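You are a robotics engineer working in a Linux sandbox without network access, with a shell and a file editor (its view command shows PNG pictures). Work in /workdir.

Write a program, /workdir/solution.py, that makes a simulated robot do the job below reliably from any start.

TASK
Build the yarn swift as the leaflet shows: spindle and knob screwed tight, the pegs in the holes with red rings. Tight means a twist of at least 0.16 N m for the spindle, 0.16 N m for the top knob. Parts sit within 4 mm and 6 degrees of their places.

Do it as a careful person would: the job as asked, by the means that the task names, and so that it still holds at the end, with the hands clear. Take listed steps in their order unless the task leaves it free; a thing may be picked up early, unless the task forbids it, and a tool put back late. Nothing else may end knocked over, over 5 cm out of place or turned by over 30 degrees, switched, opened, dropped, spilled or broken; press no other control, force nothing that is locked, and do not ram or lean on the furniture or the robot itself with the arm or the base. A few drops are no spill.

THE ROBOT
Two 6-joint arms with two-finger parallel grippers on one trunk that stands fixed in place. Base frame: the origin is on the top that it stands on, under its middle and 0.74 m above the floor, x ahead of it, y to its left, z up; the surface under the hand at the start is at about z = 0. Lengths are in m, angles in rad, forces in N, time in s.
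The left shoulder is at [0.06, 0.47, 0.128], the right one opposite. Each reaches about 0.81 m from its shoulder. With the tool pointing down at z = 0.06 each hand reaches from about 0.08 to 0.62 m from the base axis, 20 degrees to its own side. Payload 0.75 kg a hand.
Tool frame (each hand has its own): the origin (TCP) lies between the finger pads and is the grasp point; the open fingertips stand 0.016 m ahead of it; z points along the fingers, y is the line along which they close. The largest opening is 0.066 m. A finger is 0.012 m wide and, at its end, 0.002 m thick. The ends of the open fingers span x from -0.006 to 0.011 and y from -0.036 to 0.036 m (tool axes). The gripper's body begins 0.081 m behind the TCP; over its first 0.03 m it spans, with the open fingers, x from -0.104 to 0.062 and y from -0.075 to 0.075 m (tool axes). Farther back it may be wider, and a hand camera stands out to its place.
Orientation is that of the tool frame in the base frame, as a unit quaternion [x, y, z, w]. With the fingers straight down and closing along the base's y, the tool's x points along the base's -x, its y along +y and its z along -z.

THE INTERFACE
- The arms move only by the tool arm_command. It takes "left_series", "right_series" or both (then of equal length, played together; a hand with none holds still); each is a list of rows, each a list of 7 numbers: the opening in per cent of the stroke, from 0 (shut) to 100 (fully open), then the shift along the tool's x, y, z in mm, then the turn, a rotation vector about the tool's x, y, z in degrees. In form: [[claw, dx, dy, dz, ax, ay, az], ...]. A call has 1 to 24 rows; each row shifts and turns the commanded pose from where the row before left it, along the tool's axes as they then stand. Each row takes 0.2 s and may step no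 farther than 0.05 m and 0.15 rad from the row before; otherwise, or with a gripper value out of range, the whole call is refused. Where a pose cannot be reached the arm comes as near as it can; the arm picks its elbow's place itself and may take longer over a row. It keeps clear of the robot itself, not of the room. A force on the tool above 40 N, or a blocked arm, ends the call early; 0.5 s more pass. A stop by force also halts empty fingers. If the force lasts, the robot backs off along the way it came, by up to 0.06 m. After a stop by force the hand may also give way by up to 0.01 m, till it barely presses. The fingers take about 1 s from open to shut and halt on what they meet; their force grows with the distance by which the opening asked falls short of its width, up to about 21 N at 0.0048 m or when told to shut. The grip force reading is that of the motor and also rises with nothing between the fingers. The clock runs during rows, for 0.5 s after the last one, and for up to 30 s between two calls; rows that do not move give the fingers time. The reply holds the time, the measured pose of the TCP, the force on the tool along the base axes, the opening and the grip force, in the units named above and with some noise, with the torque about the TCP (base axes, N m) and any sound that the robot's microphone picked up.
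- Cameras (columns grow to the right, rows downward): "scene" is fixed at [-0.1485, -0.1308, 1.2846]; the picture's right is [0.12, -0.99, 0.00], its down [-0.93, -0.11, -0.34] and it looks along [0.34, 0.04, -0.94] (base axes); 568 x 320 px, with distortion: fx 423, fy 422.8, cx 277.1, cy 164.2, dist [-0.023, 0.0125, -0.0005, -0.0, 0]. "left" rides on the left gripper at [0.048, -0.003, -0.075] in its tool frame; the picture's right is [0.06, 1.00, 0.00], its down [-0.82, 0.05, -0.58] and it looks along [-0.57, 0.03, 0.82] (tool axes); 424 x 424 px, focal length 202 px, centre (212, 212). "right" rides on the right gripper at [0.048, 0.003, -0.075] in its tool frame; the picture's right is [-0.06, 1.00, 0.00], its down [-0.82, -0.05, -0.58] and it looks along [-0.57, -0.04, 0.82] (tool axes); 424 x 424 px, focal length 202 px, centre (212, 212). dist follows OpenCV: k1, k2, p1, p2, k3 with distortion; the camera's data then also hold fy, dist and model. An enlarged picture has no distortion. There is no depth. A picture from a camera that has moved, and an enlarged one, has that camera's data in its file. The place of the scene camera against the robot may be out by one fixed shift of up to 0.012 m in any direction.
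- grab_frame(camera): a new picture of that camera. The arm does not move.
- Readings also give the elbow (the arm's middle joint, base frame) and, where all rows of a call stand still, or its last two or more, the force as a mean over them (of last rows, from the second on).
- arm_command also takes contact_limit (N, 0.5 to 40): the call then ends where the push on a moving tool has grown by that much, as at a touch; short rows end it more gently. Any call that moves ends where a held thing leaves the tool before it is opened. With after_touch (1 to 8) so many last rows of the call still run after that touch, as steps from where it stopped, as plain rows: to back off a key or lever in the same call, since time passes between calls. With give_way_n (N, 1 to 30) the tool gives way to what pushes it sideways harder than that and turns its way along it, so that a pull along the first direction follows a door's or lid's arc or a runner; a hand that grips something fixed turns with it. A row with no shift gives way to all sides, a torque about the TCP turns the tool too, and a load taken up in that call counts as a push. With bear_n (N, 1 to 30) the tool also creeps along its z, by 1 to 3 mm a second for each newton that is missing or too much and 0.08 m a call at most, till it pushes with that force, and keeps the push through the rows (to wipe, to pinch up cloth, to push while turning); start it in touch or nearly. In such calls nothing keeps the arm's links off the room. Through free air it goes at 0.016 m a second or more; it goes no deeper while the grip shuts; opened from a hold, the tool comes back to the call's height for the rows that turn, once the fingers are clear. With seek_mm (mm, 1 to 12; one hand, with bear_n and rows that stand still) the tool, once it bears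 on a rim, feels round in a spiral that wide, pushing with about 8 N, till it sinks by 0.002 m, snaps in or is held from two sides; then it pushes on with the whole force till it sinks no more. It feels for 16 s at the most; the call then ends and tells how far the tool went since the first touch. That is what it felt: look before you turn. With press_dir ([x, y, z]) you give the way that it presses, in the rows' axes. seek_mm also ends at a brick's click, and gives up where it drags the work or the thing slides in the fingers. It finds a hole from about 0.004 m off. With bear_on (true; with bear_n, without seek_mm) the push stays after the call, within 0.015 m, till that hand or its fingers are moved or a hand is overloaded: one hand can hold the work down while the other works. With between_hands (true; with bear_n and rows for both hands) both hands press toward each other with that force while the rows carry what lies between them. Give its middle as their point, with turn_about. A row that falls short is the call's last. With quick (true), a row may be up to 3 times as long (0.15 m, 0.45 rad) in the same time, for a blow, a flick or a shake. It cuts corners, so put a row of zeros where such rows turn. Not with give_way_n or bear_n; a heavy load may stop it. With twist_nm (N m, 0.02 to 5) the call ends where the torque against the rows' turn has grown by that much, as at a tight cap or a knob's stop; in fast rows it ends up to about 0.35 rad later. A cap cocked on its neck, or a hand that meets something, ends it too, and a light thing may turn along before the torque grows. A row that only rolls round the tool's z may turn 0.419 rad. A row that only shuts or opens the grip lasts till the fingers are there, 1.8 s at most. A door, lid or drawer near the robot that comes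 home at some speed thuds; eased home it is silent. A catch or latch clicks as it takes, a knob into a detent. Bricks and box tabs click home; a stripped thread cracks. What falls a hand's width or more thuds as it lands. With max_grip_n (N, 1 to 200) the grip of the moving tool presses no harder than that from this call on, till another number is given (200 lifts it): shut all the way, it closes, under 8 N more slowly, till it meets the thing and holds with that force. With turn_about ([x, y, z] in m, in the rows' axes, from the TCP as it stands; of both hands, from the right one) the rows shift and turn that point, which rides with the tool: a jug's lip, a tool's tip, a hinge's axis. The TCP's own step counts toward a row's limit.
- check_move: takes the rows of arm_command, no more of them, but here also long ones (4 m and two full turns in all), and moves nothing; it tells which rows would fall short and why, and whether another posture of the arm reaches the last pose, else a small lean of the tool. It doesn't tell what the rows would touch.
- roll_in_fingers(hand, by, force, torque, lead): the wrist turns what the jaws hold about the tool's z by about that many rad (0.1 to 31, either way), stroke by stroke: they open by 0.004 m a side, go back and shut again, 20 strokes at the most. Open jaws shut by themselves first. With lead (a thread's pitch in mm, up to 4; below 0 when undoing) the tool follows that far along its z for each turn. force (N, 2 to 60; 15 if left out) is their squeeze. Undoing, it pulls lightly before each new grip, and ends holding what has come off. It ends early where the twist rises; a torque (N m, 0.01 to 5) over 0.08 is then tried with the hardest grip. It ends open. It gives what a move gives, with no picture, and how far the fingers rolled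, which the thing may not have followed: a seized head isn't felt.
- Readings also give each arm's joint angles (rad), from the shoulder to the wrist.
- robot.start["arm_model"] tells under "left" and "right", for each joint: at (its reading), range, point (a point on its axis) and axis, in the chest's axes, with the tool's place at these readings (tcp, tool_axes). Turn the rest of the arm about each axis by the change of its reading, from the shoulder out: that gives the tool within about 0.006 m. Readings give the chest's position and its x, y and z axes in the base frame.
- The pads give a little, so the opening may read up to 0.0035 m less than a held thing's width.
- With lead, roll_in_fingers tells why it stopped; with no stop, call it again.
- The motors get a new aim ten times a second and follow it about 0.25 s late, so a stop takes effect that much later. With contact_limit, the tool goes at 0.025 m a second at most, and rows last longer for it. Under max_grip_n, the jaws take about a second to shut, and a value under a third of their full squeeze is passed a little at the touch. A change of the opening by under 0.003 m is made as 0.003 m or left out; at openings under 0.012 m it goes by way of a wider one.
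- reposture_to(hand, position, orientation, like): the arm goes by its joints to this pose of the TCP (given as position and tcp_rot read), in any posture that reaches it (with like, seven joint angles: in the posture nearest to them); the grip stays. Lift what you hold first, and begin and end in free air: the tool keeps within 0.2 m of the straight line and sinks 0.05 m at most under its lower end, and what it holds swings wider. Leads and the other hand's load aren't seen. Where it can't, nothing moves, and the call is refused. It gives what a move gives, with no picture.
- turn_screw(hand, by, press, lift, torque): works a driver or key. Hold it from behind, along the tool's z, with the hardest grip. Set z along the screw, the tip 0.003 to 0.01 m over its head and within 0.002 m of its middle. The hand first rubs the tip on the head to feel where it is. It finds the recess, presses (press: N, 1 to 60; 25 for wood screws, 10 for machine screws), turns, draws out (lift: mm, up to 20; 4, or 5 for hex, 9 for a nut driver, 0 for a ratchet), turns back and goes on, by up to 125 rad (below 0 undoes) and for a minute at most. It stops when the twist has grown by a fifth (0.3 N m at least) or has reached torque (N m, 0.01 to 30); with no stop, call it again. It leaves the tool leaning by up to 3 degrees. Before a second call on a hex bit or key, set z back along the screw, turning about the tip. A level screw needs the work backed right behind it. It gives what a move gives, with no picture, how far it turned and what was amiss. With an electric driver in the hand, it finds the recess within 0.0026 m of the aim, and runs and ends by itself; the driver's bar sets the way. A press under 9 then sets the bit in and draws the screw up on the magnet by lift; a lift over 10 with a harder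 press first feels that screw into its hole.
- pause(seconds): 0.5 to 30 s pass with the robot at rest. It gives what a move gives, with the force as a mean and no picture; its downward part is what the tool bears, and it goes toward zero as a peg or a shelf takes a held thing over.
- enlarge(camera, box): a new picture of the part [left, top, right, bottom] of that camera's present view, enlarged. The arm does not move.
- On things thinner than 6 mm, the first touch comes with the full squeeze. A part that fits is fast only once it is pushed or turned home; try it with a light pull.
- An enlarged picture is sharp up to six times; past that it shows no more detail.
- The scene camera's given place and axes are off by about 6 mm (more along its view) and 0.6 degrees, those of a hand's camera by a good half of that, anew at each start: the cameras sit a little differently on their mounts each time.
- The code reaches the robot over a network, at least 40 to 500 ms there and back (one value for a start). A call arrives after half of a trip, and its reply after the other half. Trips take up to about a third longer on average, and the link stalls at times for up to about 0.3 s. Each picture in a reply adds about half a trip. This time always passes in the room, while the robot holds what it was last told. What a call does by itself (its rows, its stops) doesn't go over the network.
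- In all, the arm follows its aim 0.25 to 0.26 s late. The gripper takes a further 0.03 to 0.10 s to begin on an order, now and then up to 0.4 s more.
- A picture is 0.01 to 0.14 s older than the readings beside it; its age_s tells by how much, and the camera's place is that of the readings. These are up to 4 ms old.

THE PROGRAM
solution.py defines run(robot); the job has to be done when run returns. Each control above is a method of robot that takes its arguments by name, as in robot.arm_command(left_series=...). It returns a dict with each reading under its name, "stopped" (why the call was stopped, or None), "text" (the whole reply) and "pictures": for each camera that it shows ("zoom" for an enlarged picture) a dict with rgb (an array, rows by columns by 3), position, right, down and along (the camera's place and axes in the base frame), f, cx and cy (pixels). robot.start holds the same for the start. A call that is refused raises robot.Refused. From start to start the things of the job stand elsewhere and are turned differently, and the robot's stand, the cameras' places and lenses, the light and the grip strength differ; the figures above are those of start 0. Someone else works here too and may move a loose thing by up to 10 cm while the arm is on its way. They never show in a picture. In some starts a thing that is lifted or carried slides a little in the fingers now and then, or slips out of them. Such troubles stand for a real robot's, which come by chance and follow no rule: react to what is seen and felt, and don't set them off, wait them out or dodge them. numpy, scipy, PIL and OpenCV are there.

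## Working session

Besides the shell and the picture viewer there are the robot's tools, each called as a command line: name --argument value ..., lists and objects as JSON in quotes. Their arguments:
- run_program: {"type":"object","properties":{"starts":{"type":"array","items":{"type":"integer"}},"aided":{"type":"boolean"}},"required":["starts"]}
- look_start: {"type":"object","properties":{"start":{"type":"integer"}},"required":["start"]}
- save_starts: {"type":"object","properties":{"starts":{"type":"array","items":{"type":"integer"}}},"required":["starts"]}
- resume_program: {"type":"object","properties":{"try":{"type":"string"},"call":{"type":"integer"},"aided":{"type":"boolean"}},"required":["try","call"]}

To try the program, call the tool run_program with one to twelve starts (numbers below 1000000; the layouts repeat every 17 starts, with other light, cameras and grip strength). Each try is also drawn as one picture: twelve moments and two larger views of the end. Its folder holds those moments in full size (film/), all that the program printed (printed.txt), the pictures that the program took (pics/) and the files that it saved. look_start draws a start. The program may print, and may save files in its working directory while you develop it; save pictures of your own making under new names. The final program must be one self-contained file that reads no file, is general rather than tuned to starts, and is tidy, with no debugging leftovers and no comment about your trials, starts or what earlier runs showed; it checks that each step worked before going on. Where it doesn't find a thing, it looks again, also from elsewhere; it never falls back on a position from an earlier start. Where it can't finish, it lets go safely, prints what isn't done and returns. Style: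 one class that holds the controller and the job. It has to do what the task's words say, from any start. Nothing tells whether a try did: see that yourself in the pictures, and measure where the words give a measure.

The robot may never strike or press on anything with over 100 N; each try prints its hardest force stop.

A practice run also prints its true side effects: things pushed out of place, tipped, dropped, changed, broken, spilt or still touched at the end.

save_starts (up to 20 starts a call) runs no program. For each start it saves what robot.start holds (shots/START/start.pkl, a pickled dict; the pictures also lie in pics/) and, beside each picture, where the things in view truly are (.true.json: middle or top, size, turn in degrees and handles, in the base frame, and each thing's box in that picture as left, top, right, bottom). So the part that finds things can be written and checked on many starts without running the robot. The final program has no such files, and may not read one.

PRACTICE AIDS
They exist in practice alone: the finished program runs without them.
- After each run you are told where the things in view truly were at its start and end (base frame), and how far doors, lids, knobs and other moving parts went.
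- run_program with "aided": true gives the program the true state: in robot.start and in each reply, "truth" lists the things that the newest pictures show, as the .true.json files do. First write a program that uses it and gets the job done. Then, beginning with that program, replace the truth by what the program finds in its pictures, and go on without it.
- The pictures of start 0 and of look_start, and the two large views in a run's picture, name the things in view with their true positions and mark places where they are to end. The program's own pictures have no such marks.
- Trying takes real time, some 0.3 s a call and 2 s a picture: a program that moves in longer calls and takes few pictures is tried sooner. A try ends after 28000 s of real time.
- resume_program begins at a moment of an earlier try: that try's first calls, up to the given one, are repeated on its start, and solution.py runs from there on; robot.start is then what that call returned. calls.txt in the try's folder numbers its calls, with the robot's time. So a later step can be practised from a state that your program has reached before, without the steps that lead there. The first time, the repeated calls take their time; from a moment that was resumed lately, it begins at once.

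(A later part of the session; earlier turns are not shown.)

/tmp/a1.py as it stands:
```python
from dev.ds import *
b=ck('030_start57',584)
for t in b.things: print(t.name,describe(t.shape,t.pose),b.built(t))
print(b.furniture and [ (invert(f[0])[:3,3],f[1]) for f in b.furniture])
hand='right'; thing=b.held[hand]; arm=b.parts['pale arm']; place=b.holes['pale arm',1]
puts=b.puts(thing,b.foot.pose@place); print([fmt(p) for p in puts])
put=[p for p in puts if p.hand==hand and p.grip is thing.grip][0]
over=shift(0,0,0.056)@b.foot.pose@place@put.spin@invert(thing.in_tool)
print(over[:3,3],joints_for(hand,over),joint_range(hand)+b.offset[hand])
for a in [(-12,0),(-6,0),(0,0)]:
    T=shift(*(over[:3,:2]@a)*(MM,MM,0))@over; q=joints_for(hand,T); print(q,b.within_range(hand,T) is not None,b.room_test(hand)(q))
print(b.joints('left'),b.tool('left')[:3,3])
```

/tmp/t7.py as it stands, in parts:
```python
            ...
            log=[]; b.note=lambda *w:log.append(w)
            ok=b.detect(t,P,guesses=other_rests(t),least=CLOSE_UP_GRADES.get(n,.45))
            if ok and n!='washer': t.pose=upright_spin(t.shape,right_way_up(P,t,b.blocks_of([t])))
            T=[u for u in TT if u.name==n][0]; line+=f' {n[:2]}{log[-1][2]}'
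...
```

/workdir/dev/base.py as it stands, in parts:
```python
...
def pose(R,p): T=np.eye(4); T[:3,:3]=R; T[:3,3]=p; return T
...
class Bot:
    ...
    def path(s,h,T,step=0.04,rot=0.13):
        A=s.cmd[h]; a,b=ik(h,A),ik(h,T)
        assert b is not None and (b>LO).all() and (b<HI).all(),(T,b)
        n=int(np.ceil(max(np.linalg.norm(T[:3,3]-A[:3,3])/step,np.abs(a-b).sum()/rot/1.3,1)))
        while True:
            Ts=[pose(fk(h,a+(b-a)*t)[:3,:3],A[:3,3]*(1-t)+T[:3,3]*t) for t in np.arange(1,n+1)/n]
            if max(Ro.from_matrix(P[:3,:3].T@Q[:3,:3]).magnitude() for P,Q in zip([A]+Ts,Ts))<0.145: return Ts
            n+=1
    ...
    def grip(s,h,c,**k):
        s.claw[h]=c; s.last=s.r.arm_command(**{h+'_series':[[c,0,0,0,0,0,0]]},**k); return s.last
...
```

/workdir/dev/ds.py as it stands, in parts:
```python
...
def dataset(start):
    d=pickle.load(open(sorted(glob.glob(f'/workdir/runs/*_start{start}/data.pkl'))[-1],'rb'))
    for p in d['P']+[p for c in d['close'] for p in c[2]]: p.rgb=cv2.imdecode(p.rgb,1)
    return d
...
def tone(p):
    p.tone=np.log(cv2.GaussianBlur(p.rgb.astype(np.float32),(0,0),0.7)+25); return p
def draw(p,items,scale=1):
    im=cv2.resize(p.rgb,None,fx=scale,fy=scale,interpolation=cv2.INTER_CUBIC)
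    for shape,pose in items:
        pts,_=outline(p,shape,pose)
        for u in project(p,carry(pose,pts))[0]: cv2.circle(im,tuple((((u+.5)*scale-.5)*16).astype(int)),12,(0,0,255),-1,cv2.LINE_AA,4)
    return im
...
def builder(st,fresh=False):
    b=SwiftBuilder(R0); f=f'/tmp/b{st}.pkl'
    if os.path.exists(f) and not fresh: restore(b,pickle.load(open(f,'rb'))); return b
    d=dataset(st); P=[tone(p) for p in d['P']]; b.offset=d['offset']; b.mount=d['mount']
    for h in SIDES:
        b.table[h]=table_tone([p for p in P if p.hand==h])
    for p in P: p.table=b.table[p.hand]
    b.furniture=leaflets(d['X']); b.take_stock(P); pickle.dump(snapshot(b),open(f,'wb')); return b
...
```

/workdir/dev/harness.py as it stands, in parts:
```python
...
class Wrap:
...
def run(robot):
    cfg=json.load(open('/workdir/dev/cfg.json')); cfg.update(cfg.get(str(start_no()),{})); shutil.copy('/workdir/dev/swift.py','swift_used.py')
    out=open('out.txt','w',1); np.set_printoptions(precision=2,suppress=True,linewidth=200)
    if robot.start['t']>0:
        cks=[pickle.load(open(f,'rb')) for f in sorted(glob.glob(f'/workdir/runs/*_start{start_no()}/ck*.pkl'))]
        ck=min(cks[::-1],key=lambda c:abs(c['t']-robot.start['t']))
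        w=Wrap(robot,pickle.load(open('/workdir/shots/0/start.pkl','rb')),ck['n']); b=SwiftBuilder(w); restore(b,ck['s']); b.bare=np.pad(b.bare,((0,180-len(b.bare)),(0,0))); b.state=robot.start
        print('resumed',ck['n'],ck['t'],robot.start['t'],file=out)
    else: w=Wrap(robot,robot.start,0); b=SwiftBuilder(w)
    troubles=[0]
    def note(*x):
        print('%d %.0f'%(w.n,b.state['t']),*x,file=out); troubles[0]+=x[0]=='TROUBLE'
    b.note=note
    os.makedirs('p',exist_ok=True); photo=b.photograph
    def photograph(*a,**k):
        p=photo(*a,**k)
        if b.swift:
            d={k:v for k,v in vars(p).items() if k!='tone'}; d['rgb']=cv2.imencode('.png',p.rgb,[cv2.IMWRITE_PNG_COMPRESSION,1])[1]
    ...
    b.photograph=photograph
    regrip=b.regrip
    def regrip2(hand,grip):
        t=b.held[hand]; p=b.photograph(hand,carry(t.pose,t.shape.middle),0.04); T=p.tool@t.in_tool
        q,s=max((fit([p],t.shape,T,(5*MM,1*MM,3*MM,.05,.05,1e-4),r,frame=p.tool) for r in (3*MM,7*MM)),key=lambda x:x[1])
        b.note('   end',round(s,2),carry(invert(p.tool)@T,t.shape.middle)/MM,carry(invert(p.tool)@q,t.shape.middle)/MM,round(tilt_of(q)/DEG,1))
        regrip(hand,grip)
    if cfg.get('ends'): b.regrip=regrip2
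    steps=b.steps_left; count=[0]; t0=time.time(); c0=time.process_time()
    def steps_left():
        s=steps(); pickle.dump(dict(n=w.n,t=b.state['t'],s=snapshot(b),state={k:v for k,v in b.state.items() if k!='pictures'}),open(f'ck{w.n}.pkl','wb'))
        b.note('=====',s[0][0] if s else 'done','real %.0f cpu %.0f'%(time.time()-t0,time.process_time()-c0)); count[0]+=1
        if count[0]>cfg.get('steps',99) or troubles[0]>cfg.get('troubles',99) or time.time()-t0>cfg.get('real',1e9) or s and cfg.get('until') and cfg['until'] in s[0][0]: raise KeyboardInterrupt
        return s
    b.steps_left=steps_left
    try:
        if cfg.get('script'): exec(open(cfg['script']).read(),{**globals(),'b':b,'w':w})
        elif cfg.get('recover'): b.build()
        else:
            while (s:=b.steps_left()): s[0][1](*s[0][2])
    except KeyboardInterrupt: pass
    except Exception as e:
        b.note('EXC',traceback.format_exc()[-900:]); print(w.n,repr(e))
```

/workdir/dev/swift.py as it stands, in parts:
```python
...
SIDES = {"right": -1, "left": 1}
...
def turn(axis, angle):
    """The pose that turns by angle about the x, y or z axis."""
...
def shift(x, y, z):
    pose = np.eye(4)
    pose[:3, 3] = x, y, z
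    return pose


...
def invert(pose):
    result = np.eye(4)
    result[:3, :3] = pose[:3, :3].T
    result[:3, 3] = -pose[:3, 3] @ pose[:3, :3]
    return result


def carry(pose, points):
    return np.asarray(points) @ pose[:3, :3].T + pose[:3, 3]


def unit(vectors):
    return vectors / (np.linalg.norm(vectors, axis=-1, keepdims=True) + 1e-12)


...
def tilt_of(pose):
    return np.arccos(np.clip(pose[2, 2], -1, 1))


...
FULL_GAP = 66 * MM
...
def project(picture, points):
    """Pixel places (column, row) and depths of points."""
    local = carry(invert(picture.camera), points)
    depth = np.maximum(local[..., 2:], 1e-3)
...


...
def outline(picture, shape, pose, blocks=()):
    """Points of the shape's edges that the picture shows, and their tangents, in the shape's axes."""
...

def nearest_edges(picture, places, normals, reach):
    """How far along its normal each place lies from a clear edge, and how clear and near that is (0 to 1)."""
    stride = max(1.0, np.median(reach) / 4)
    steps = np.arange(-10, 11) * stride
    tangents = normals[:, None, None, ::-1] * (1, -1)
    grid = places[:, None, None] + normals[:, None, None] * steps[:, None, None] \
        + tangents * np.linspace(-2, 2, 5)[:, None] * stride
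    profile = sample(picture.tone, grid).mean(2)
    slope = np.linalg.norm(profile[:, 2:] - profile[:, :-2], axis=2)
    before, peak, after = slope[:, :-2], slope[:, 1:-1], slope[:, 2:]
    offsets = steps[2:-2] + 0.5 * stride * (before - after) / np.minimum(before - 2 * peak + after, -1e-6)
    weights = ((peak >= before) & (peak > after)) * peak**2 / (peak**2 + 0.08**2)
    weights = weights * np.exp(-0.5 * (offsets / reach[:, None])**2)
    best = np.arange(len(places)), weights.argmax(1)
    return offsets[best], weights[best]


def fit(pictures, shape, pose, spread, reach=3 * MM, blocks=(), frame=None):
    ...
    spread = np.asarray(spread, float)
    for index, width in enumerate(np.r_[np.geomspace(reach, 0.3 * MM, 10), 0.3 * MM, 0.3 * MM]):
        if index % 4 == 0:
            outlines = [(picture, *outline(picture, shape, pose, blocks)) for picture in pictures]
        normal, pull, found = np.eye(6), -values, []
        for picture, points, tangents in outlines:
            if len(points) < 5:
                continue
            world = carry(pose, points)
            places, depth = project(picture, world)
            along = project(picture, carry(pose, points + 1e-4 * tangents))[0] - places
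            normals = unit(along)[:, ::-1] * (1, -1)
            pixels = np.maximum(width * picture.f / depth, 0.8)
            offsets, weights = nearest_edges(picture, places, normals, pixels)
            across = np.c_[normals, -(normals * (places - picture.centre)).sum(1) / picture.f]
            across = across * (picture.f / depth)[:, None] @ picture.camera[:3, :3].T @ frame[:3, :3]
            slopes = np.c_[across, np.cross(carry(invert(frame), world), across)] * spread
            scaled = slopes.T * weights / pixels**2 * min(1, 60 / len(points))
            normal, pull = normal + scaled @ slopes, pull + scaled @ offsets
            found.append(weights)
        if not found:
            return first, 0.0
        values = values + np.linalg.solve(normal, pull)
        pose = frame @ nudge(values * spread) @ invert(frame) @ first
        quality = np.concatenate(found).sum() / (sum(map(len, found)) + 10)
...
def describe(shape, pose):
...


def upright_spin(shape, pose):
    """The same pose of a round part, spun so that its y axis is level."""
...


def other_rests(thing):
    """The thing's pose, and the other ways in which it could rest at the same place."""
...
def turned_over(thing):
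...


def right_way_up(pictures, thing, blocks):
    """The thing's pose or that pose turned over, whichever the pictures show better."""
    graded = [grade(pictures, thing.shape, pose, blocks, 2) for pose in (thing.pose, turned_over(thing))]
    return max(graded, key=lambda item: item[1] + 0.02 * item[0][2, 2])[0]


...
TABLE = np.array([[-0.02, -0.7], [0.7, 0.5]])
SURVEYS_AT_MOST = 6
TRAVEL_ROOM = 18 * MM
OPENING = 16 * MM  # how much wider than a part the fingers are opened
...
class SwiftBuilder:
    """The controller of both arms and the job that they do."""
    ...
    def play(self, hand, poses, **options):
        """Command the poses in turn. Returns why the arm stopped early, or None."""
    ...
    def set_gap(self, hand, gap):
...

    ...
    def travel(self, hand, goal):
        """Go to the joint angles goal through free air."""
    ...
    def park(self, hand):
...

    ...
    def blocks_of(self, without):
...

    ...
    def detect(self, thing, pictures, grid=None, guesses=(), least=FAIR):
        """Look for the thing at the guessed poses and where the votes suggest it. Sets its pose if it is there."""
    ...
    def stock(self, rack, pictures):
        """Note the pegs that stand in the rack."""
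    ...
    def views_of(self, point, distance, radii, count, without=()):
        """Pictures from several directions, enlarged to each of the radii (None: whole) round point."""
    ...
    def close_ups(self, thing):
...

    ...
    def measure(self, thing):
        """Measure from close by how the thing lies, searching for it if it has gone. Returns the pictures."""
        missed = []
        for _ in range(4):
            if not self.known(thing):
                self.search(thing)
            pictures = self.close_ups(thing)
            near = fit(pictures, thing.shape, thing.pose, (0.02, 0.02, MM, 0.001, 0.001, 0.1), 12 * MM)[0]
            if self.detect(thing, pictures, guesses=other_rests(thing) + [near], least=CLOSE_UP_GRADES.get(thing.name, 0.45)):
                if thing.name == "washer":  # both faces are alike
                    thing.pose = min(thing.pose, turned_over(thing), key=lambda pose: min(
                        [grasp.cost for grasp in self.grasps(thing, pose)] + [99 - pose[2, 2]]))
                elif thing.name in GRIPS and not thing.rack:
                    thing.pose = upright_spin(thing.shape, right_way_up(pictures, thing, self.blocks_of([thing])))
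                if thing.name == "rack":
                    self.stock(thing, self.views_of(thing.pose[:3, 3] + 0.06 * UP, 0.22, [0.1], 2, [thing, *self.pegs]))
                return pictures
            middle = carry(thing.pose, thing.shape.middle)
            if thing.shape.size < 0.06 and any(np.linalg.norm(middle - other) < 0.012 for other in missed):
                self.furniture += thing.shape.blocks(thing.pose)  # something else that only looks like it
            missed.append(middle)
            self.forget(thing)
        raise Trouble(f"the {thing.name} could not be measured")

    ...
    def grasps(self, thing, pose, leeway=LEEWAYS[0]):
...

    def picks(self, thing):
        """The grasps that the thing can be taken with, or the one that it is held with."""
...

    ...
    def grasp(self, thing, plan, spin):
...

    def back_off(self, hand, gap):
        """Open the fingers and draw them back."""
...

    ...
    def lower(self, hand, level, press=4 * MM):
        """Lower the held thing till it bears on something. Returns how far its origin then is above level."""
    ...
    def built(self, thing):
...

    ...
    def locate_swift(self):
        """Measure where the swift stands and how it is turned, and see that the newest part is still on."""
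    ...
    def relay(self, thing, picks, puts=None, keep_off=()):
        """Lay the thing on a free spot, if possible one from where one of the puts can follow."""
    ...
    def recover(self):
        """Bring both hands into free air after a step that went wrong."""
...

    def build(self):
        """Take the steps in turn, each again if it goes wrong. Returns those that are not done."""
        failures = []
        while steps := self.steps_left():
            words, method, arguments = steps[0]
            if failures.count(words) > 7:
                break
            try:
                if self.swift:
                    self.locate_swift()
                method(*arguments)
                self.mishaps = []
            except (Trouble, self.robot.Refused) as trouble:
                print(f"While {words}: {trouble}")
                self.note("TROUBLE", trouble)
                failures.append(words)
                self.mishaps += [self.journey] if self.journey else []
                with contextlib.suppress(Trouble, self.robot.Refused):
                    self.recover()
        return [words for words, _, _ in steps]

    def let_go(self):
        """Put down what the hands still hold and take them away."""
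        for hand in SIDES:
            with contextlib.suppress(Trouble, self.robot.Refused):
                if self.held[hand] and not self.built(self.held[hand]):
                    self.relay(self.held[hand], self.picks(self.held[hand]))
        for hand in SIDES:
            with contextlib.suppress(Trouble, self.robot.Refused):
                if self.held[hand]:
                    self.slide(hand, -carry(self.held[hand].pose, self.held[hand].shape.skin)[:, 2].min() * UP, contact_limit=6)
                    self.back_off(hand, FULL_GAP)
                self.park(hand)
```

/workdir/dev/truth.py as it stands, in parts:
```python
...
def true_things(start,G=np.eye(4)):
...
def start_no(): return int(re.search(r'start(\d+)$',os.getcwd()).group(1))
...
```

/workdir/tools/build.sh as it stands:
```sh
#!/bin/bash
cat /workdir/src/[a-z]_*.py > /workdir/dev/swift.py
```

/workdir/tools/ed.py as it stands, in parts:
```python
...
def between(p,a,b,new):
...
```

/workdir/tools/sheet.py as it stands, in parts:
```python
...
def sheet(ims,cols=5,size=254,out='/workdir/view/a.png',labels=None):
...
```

View /workdir/view/a.png

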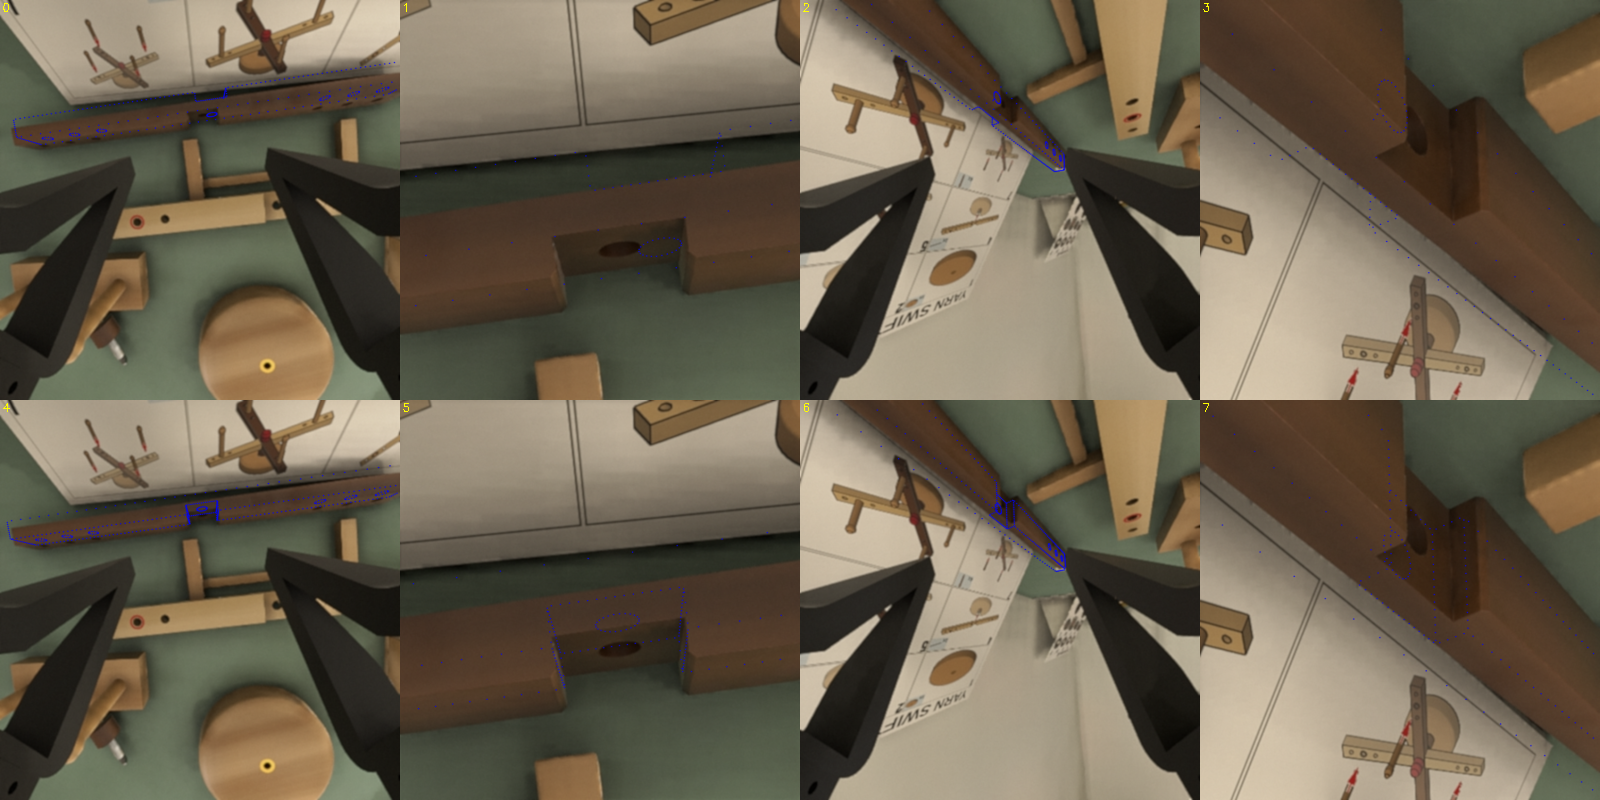

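```bash
cd /workdir; cat > /tmp/a4.py <<'E'
from dev.ds import *
import time
st=31; b=builder(st); d=dataset(st); TT=true_things(st,d['G'])[0]
t=b.parts['dark arm']; T=[u for u in TT if u.name==t.name][0]
P=[tone(p) for n,_,pics in d['close'] if n==t.name for p in pics]
for p in P: p.table=b.table[p.hand]
M=shift(*t.shape.middle); pose=T.pose@M@turn('x',np.pi)@invert(M); R=[]; t0=time.time()
for dx in (-12,-8,-4,0,4):
  for dz in (-5,0):
    for reach in (3,7):
      q,s=fit(P,t.shape,shift(dx*MM,0,dz*MM)@pose,[0.01,0.01,0.003,.03,.03,0.1],reach*MM); R.append((s,q)); print(dx,dz,reach,round(s,2),describe(t.shape,q))
print(time.time()-t0)
q=max(R,key=lambda r:r[0])[1]
sheet([draw(p,[(t.shape,q)],2) for p in P],4,400)
E
tools/py /tmp/a4.py
```

```text
-12 -5 3 0.22 [457.9 -43.5  11.2 -86.5  87.4]
-12 -5 7 0.25 [461.5 -44.1  12.3 -87.5  90.7]
-12 0 3 0.25 [459.4 -43.1  18.  -86.8  89.9]
-12 0 7 0.62 [465.3 -43.3  10.7 -86.5  90.1]
-8 -5 3 0.62 [465.3 -43.3  10.7 -86.5  90.1]
-8 -5 7 0.62 [465.3 -43.3  10.7 -86.5  90.1]
-8 0 3 0.62 [465.3 -43.3  10.7 -86.5  90.1]
-8 0 7 0.62 [465.3 -43.3  10.7 -86.5  90.1]
-4 -5 3 0.62 [465.3 -43.3  10.7 -86.5  90.1]
-4 -5 7 0.62 [465.3 -43.3  10.7 -86.5  90.1]
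-4 0 3 0.62 [465.3 -43.3  10.7 -86.5  90.1]
-4 0 7 0.62 [465.3 -43.3  10.7 -86.5  90.1]
0 -5 3 0.28 [467.  -42.9  15.  -85.9  89.6]
0 -5 7 0.62 [465.3 -43.3  10.7 -86.5  90.1]
0 0 3 0.2 [470.2 -43.   14.7 -86.7  91.2]
0 0 7 0.27 [466.4 -43.1  19.1 -87.   90.8]
4 -5 3 0.23 [474.5 -42.7  10.  -85.8  90.7]
4 -5 7 0.21 [472.8 -43.1  11.1 -86.2  94. ]
4 0 3 0.24 [473.5 -43.1  20.1 -85.9  93.2]
4 0 7 0.24 [473.3 -43.1  20.4 -85.9  92.9]
3.0395007133483887
```

View /workdir/view/a.png

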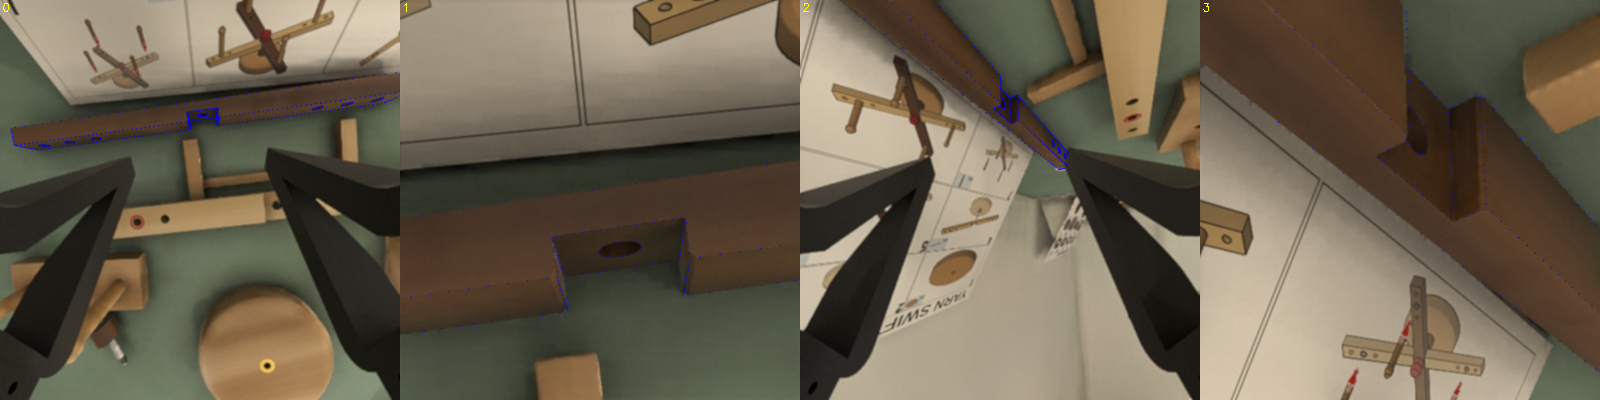

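```bash
cd /workdir; cat > /tmp/e.py <<'E'
from tools.ed import *
sub('c_x','''def nearest_edges(''','''def drawn(picture, pose, points, tangents):
    """The pixel places and depths of edge points, and the edges' normals in the picture."""
    places, depth = project(picture, carry(pose, points))
    along = project(picture, carry(pose, points + 1e-4 * tangents))[0] - places
    return places, depth, unit(along)[:, ::-1] * (1, -1)


def nearest_edges(''')
sub('c_x','''            world = carry(pose, points)
            places, depth = project(picture, world)
            along = project(picture, carry(pose, points + 1e-4 * tangents))[0] - places
            normals = unit(along)[:, ::-1] * (1, -1)
''','''            places, depth, normals = drawn(picture, pose, points, tangents)
''')
sub('c_x','np.cross(carry(invert(frame), world), across)','np.cross(carry(invert(frame) @ pose, points), across)')
sub('c_y','def right_way_up(','''def notch_evidence(pictures, shape, pose, blocks):
    """How many of the edge points round an arm's notch the pictures confirm, less those that they don't."""
    total = 0.0
    for picture in pictures:
        points, tangents = outline(picture, shape, pose, blocks)
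        near = np.abs(points[:, 0]) < 17 * MM
        if near.any():
            places, depth, normals = drawn(picture, pose, points[near], tangents[near])
            total += (nearest_edges(picture, places, normals, np.maximum(0.5 * MM * picture.f / depth, 0.8))[1] - 0.35).sum()
    return total / max(len(pictures), 1)


def right_way_up(''')
E
tools/py /tmp/e.py; cat > /tmp/a5.py <<'E'
from dev.ds import *
import time
for st in map(int,sys.argv[1:]):
    b=builder(st); d=dataset(st); TT=true_things(st,d['G'])[0]
    for n,_,pics in d['close']:
        if n in ARMS:
            t=b.parts[n]; P=[tone(p) for p in pics]; t0=time.time()
            for p in P: p.table=b.table[p.hand]
            T=[u for u in TT if u.name==n][0]; bl=b.blocks_of([t]); R=[]
            for pose in other_rests(t):
                for side in (0,-7,7):
                    way=unit(np.cross(UP,pose[:3,0]))*side*MM
                    q,s=fit(P,t.shape,shift(*way)@pose,[0.01,0.01,0.003,.03,.03,0.1],6*MM,bl)
                    R.append((round(s,2),round(notch_evidence(P,t.shape,q,bl)),round(tilt_of(q)/DEG),q))
            R.sort(key=lambda r:-r[0]); seen=[]; out=[]
            for r in R:
                if all(abs(r[2]-x)>8 for x in seen): seen.append(r[2]); out.append(r[:3])
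            print(st,n,T.raw['tilt'],[tuple(map(float,o)) for o in out[:4]],round(time.time()-t0))
E
tools/py /tmp/a5.py 18 19 21 22 24 26 > /tmp/o1 & sleep 2; tools/py /tmp/a5.py 27 28 30 31 32 33 > /tmp/o2; wait; cat /tmp/o1 /tmp/o2
```

```text
18 pale arm 0 [(0.58, 30.0, 1.0), (0.55, 6.0, 177.0), (0.42, 1.0, 87.0), (0.36, 6.0, 29.0)] 8
18 dark arm 2 [(0.63, 22.0, 2.0), (0.37, 7.0, 25.0), (0.34, -19.0, 178.0), (0.29, -17.0, 87.0)] 7
19 pale arm 29 [(0.8, 56.0, 29.0), (0.48, 10.0, 156.0), (0.45, 0.0, 89.0), (0.44, 3.0, 171.0)] 6
19 dark arm 0 [(0.79, 32.0, 1.0), (0.53, -4.0, 180.0), (0.41, -1.0, 84.0), (0.38, 8.0, 29.0)] 5
21 pale arm 0 [(0.6, 32.0, 1.0), (0.52, 8.0, 179.0), (0.5, 4.0, 96.0), (0.5, 5.0, 23.0)] 6
21 dark arm 0 [(0.68, 23.0, 0.0), (0.5, 13.0, 23.0), (0.49, -11.0, 180.0), (0.35, -6.0, 92.0)] 7
22 pale arm 0 [(0.71, 50.0, 1.0), (0.65, 9.0, 179.0), (0.41, 1.0, 95.0), (0.4, 5.0, 24.0)] 7
22 dark arm 0 [(0.71, 25.0, 1.0), (0.61, 7.0, 20.0), (0.45, -14.0, 179.0), (0.36, 5.0, 89.0)] 5
24 pale arm 0 [(0.76, 42.0, 0.0), (0.66, 5.0, 180.0), (0.47, -5.0, 91.0), (0.37, 7.0, 32.0)] 7
24 dark arm 0 [(0.75, 24.0, 1.0), (0.54, -15.0, 180.0), (0.45, 6.0, 33.0), (0.43, 12.0, 24.0)] 8
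26 pale arm 0 [(0.8, 53.0, 0.0), (0.69, 9.0, 180.0), (0.47, -5.0, 24.0), (0.45, -5.0, 95.0)] 5
26 dark arm 0 [(0.78, 32.0, 0.0), (0.45, 9.0, 23.0), (0.44, -9.0, 179.0), (0.4, -11.0, 84.0)] 4
27 pale arm 0 [(0.7, 42.0, 1.0), (0.64, 5.0, 179.0), (0.42, -6.0, 94.0), (0.42, -2.0, 25.0)] 9
27 dark arm 0 [(0.75, 27.0, 1.0), (0.49, -15.0, 179.0), (0.47, 15.0, 22.0), (0.33, -7.0, 90.0)] 8
28 pale arm 0 [(0.77, 51.0, 1.0), (0.66, 6.0, 179.0), (0.42, 20.0, 28.0), (0.4, -7.0, 96.0)] 9
28 dark arm 0 [(0.79, 30.0, 0.0), (0.53, -12.0, 180.0), (0.47, 13.0, 24.0), (0.33, -11.0, 88.0)] 6
30 pale arm 0 [(0.66, 43.0, 1.0), (0.56, 4.0, 179.0), (0.44, 12.0, 22.0), (0.39, 3.0, 84.0)] 6
30 dark arm 0 [(0.74, 27.0, 0.0), (0.52, -4.0, 179.0), (0.4, 2.0, 86.0), (0.38, 2.0, 28.0)] 4
31 pale arm 0 [(0.67, 41.0, 1.0), (0.64, 9.0, 179.0), (0.44, 9.0, 88.0), (0.36, -7.0, 25.0)] 5
31 dark arm 90 [(0.62, 36.0, 90.0), (0.36, -2.0, 31.0), (0.33, -8.0, 1.0), (0.26, -18.0, 180.0)] 5
32 pale arm 0 [(0.73, 31.0, 176.0), (0.67, 49.0, 2.0), (0.62, 0.0, 93.0), (0.4, 17.0, 25.0)] 4
32 dark arm 0 [(0.76, 29.0, 1.0), (0.53, 12.0, 23.0), (0.5, -10.0, 179.0), (0.37, -10.0, 90.0)] 5
33 pale arm 0 [(0.72, 55.0, 1.0), (0.62, 6.0, 179.0), (0.45, 30.0, 25.0), (0.36, -6.0, 95.0)] 6
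33 dark arm 0 [(0.73, 30.0, 1.0), (0.51, -12.0, 179.0), (0.46, 8.0, 26.0), (0.34, -8.0, 88.0)] 5
```

```bash
cd /workdir; cat > /tmp/e.py <<'E'
from tools.ed import *
sub('c_y','def right_way_up(','''def how_arm_lies(pictures, shape, poses, blocks):
    """The pose, about one of the poses, in which the pictures show an arm and its notch best."""
    guesses = [shift(*side * MM * unit(np.cross(UP, pose[:3, 0]))) @ pose for pose in poses for side in (0, -7, 7)]
    fits = [fit(pictures, shape, pose, (0.01, 0.01, 0.003, 0.03, 0.03, 0.1), 6 * MM, blocks) for pose in guesses]
    return max(fits, key=lambda item: item[1] + 0.01 * notch_evidence(pictures, shape, item[0], blocks))[0]


def right_way_up(''')
between('e_find','            pictures = self.close_ups(thing)\n            near','            middle = carry(thing.pose, thing.shape.middle)\n            if thing.shape.size','''            pictures, blocks = self.close_ups(thing), self.blocks_of([thing])
            guesses = other_rests(thing) + [fit(pictures, thing.shape, thing.pose, (0.02, 0.02, MM, 0.001, 0.001, 0.1), 12 * MM)[0]]
            if thing.name in ARMS:
                guesses = [how_arm_lies(pictures, thing.shape, guesses, blocks)]
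            if self.detect(thing, pictures, guesses=guesses, least=CLOSE_UP_GRADES.get(thing.name, 0.45)):
                if thing.name == "washer":  # both faces are alike
                    thing.pose = min(thing.pose, turned_over(thing), key=lambda pose: min(
                        [grasp.cost for grasp in self.grasps(thing, pose)] + [99 - pose[2, 2]]))
                elif thing.name == "rack":
                    self.stock(thing, self.views_of(thing.pose[:3, 3] + 0.06 * UP, 0.22, [0.1], 2, [thing, *self.pegs]))
                elif thing.shape.round and not thing.rack:
                    thing.pose = upright_spin(thing.shape, right_way_up(pictures, thing, blocks))
                return
''')
sub('e_find','searching for it if it has gone. Returns the pictures."""','searching for it if it has gone."""')
s=open('/tmp/t7.py').read()
s=s.replace("guesses=other_rests(t),","guesses=[how_arm_lies(P,t.shape,other_rests(t),b.blocks_of([t]))] if n in ARMS else other_rests(t),").replace("if ok and n!='washer':","if ok and n in SCREWS:")
open('/tmp/t7.py','w').write(s)
E
tools/py /tmp/e.py; grep -n "= self.measure" src/*.py; tools/py /tmp/t7.py 31 32 | cut -c1-520
```

```text
31 L14 wa0.76 sp0.45 pa0.66 da0.58 kn0.54 | spin l2:0.6>r0:0.9 | wash l4:0.7>l4:0.9 | cross 8.7 96 6s | pale r1:0.4>r1:0.4 | dark NONE 1,5 via (array([0.4 , 0.28, 0.  ]), 'right', 'left') | knob NONE 4,1 via (array([ 0.3 , -0.18,  0.  ]), 'right', 'right')
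32 L15 wa0.82 sp0.5 pa0.66 da0.74 kn0.65 | spin l1:0.5>r0:0.6 | wash r6:1.0>r6:0.8 | cross 3.0 96 3s | pale r0:0.3>r0:0.3 | dark r1:0.3>r1:0.5 | knob r0:0.5>r0:1.0
```

```bash
cd /workdir; grep -ho "\[['\"].*" runs/030_*/replies.txt | grep -v "times; it has\|torque grew" | sed -E 's/[0-9.]+/N/g' | sort | uniq -c | sort -rn | head -20 | cut -c1-250; grep -h -B1 "left the tool" runs/0{29,30}_*/replies.txt | cut -c1-170
```

```text
    289 ['taken']
      5 ['the right upper arm leant on something, up to N N']
      2 ['stopped in row N (right hand): the held thing left the tool; the commanded pose is now the measured one']
      2 ['stopped in row N (left hand): the held thing left the tool; the commanded pose is now the measured one']
200 arm_command 495.1 ('right', [0.2057, -0.0758, 0.061], [-0.5, 1.0, -4.0], [0.06, -0.02, 0.09], 0.0268) []
201 arm_command 502.2 ('right', [0.1972, -0.0823, 0.0609], [-0.2, -0.9, -1.8], [-0.01, -0.01, 0.05], 0.0) ['stopped in row 18 (right hand): the held thing left the tool; 
--
328 enlarge None ['1.18 times; it has an f, cx and cy of its own']
329 arm_command 639.9 ('right', [0.4738, -0.1395, 0.2173], [-0.5, -0.2, -1.8], [-0.03, -0.04, -0.04], 0.0) ['stopped in row 7 (right hand): the held thing left the tool; 
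--
107 enlarge None ['2.02 times; it has an f, cx and cy of its own']
108 arm_command 235.4 ('left', [0.3055, -0.0678, 0.1394], [2.5, -3.5, 1.0], [0.03, 0.02, 0.0], 0.0) ['stopped in row 8 (left hand): the held thing left the tool; the comm
--
338 enlarge None ['3.72 times; it has an f, cx and cy of its own']
339 arm_command 702.5 ('left', [0.1906, -0.1297, 0.1234], [0.9, -4.8, 0.6], [0.04, 0.0, -0.01], 0.0) ['stopped in row 5 (left hand): the held thing left the tool; the com
--
313 enlarge None ['1.21 times; it has an f, cx and cy of its own']
314 arm_command 756.6 ('right', [0.3635, -0.0821, 0.1513], [0.3, -0.3, -2.3], [0.01, -0.03, 0.05], 0.0) ['stopped in row 5 (right hand): the held thing left the tool; the
```

```bash
cd /workdir; cat > /tmp/e.py <<'E'
from tools.ed import *
between('i_run','    def build(self',None,'''    def build(self):
        """Take the steps in turn, each again if it goes wrong. Returns those that are not done."""
        failures = []
        while steps := self.steps_left():
            words, method, arguments = steps[0]
            if failures.count(words) >= ATTEMPTS:
                break
            try:
                if self.swift:
                    self.locate_swift()
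                method(*arguments)
                self.mishaps = []
            except Exception as trouble:
                print(f"While {words}: {trouble}")
                self.note("TROUBLE", trouble)
                failures.append(words)
                self.mishaps += [self.journey] if self.journey else []
                with contextlib.suppress(Trouble, self.robot.Refused):
                    self.recover()
        return [words for words, _, _ in steps]

    def let_go(self):
        """Put down what the hands still hold and take them away."""
        for hand in SIDES:
            with contextlib.suppress(Trouble, self.robot.Refused):
                if self.held[hand] and not self.built(self.held[hand]):
                    self.relay(self.held[hand], self.picks(self.held[hand]))
        for hand in SIDES:
            with contextlib.suppress(Trouble, self.robot.Refused):
                if self.held[hand]:
                    self.lower(hand, 0.0)
                    self.back_off(hand, FULL_GAP)
                self.park(hand)


def run(robot):
    builder = SwiftBuilder(robot)
    left = builder.build()
    if left:
        builder.let_go()
    print("Not done: " + "; ".join(left) if left else "The swift is built.")
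''')
sub('d_motion','SURVEYS_AT_MOST = 6','SURVEYS_AT_MOST = 6\nATTEMPTS = 8  # at each step')
sub('dev/harness.py','''troubles[0]+=x[0]=='TROUBLE'
''','''troubles[0]+=x[0]=='TROUBLE'
        if x[0]=='TROUBLE' and not isinstance(x[1],Trouble): print('%d EXC'%w.n,''.join(traceback.format_exception(x[1]))[-900:].replace('\\n','\\n%d '%w.n),file=out)
''')
sub('dev/harness.py','''    steps=b.steps_left;''','''    if cfg.get('drop'):
        rng=np.random.default_rng(start_no()+cfg.get('seed',0)); dropped=[]; play=b.play; travel=b.travel; armed=[0]
        def travel2(hand,goal):
            t=b.held[hand]; armed[0]=t and t.name in cfg['drop'] and not any(t is u for u in dropped) and sum(u.name=='peg' for u in dropped)<2 and rng.uniform()<0.7
            try: travel(hand,goal)
            finally: armed[0]=0
        def play2(hand,poses,**o):
            if not armed[0] or len(poses)<3: return play(hand,poses,**o)
            armed[0]=0; t=b.held[hand]; dropped.append(t); play(hand,poses[:rng.integers(1,len(poses)+1)])
            b.note('DROP',t.name,describe(t.shape,t.pose)); troubles[0]-=1; b.set_gap(hand,t.grip.width+0.012); b.set_gap(hand,0)
        b.travel=travel2; b.play=play2
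    steps=b.steps_left;''')
sub('dev/harness.py',"elif cfg.get('recover'): b.build()","elif cfg.get('recover'):\n            if b.build(): b.let_go()")
import json
D=dict(drop=['spindle','washer','pale arm','dark arm','knob','peg'],troubles=6)
json.dump({"recover":1,"troubles":5,"real":4500,"75":D,"76":D,"79":D},open('/workdir/dev/cfg.json','w'))
E
tools/py /tmp/e.py; tools/build.sh; tools/py -c "import sys; sys.path.insert(0,'dev'); import harness"; cat solution.py; tools/py /tmp/a1.py | tail -7
```

```text
import sys; sys.path.insert(0,'/workdir/dev')
from harness import run
['r2:0.2', 'r1:0.3', 'r3:0.3', 'l3:0.4', 'r4:0.5', 'l4:0.5', 'l5:1.2', 'r5:1.2', 'r6:1.4', 'l6:1.5', 'l7:2.1', 'r7:2.1']
[ 0.36 -0.04  0.22] [ 1.01  0.44  0.97 -0.13  1.52 -2.48] [[-0.99 -1.    0.49 -2.63  0.2  -2.98]
 [ 1.33  1.17  2.84  2.57  2.12  2.86]]
[ 1.02  0.4   1.04 -0.13  1.5  -2.46] True 0.040033592908103134
[ 1.01  0.42  1.01 -0.13  1.51 -2.47] True 0.04001667818815733
[ 1.01  0.44  0.97 -0.13  1.52 -2.48] True 0.03999976346821154
[ 0.32 -0.46  1.83 -0.    1.75  0.33] [0.27 0.54 0.28]
```

```bash
cd /workdir; grep -n -B1 "leant" runs/0*/replies.txt | cut -c1-250
```

```text
runs/030_start60/replies.txt-378-378 arm_command 827.4 ('left', [0.2643, 0.5396, 0.2816], [-1.0, 0.7, -2.1], [0.03, -0.01, -0.02], 0.0655) []
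runs/030_start60/replies.txt:379:379 arm_command 833.1 ('left', [0.3469, 0.0085, 0.2283], [-4.3, 4.0, -2.4], [0.02, -0.07, 0.02], 0.0655) ['the right upper arm leant on something, up to 5 N']
runs/030_start60/replies.txt:380:380 arm_command 835.4 ('left', [0.2023, -0.1206, 0.1784], [-1.1, 4.5, 0.5], [0.03, -0.04, 0.04], 0.0655) ['the right upper arm leant on something, up to 6 N']
--
runs/030_start60/replies.txt-382-382 enlarge None ['3.66 times; it has an f, cx and cy of its own']
runs/030_start60/replies.txt:383:383 arm_command 842.8 ('left', [0.3643, 0.4582, 0.2886], [3.2, 0.0, 0.5], [-0.06, -0.03, -0.02], 0.0655) ['the right upper arm leant on something, up to 6 N']
runs/030_start60/replies.txt:384:384 arm_command 845.0 ('left', [0.2674, 0.5386, 0.2786], [2.7, -0.8, 1.9], [-0.02, -0.09, -0.05], 0.0655) ['the right upper arm leant on something, up to 6 N']
runs/030_start60/replies.txt:385:385 arm_command 850.5 ('right', [0.2328, -0.1711, 0.1486], [1.1, -0.8, 0.2], [-0.1, 0.01, -0.03], 0.0296) ['the right upper arm leant on something, up to 6 N']
```

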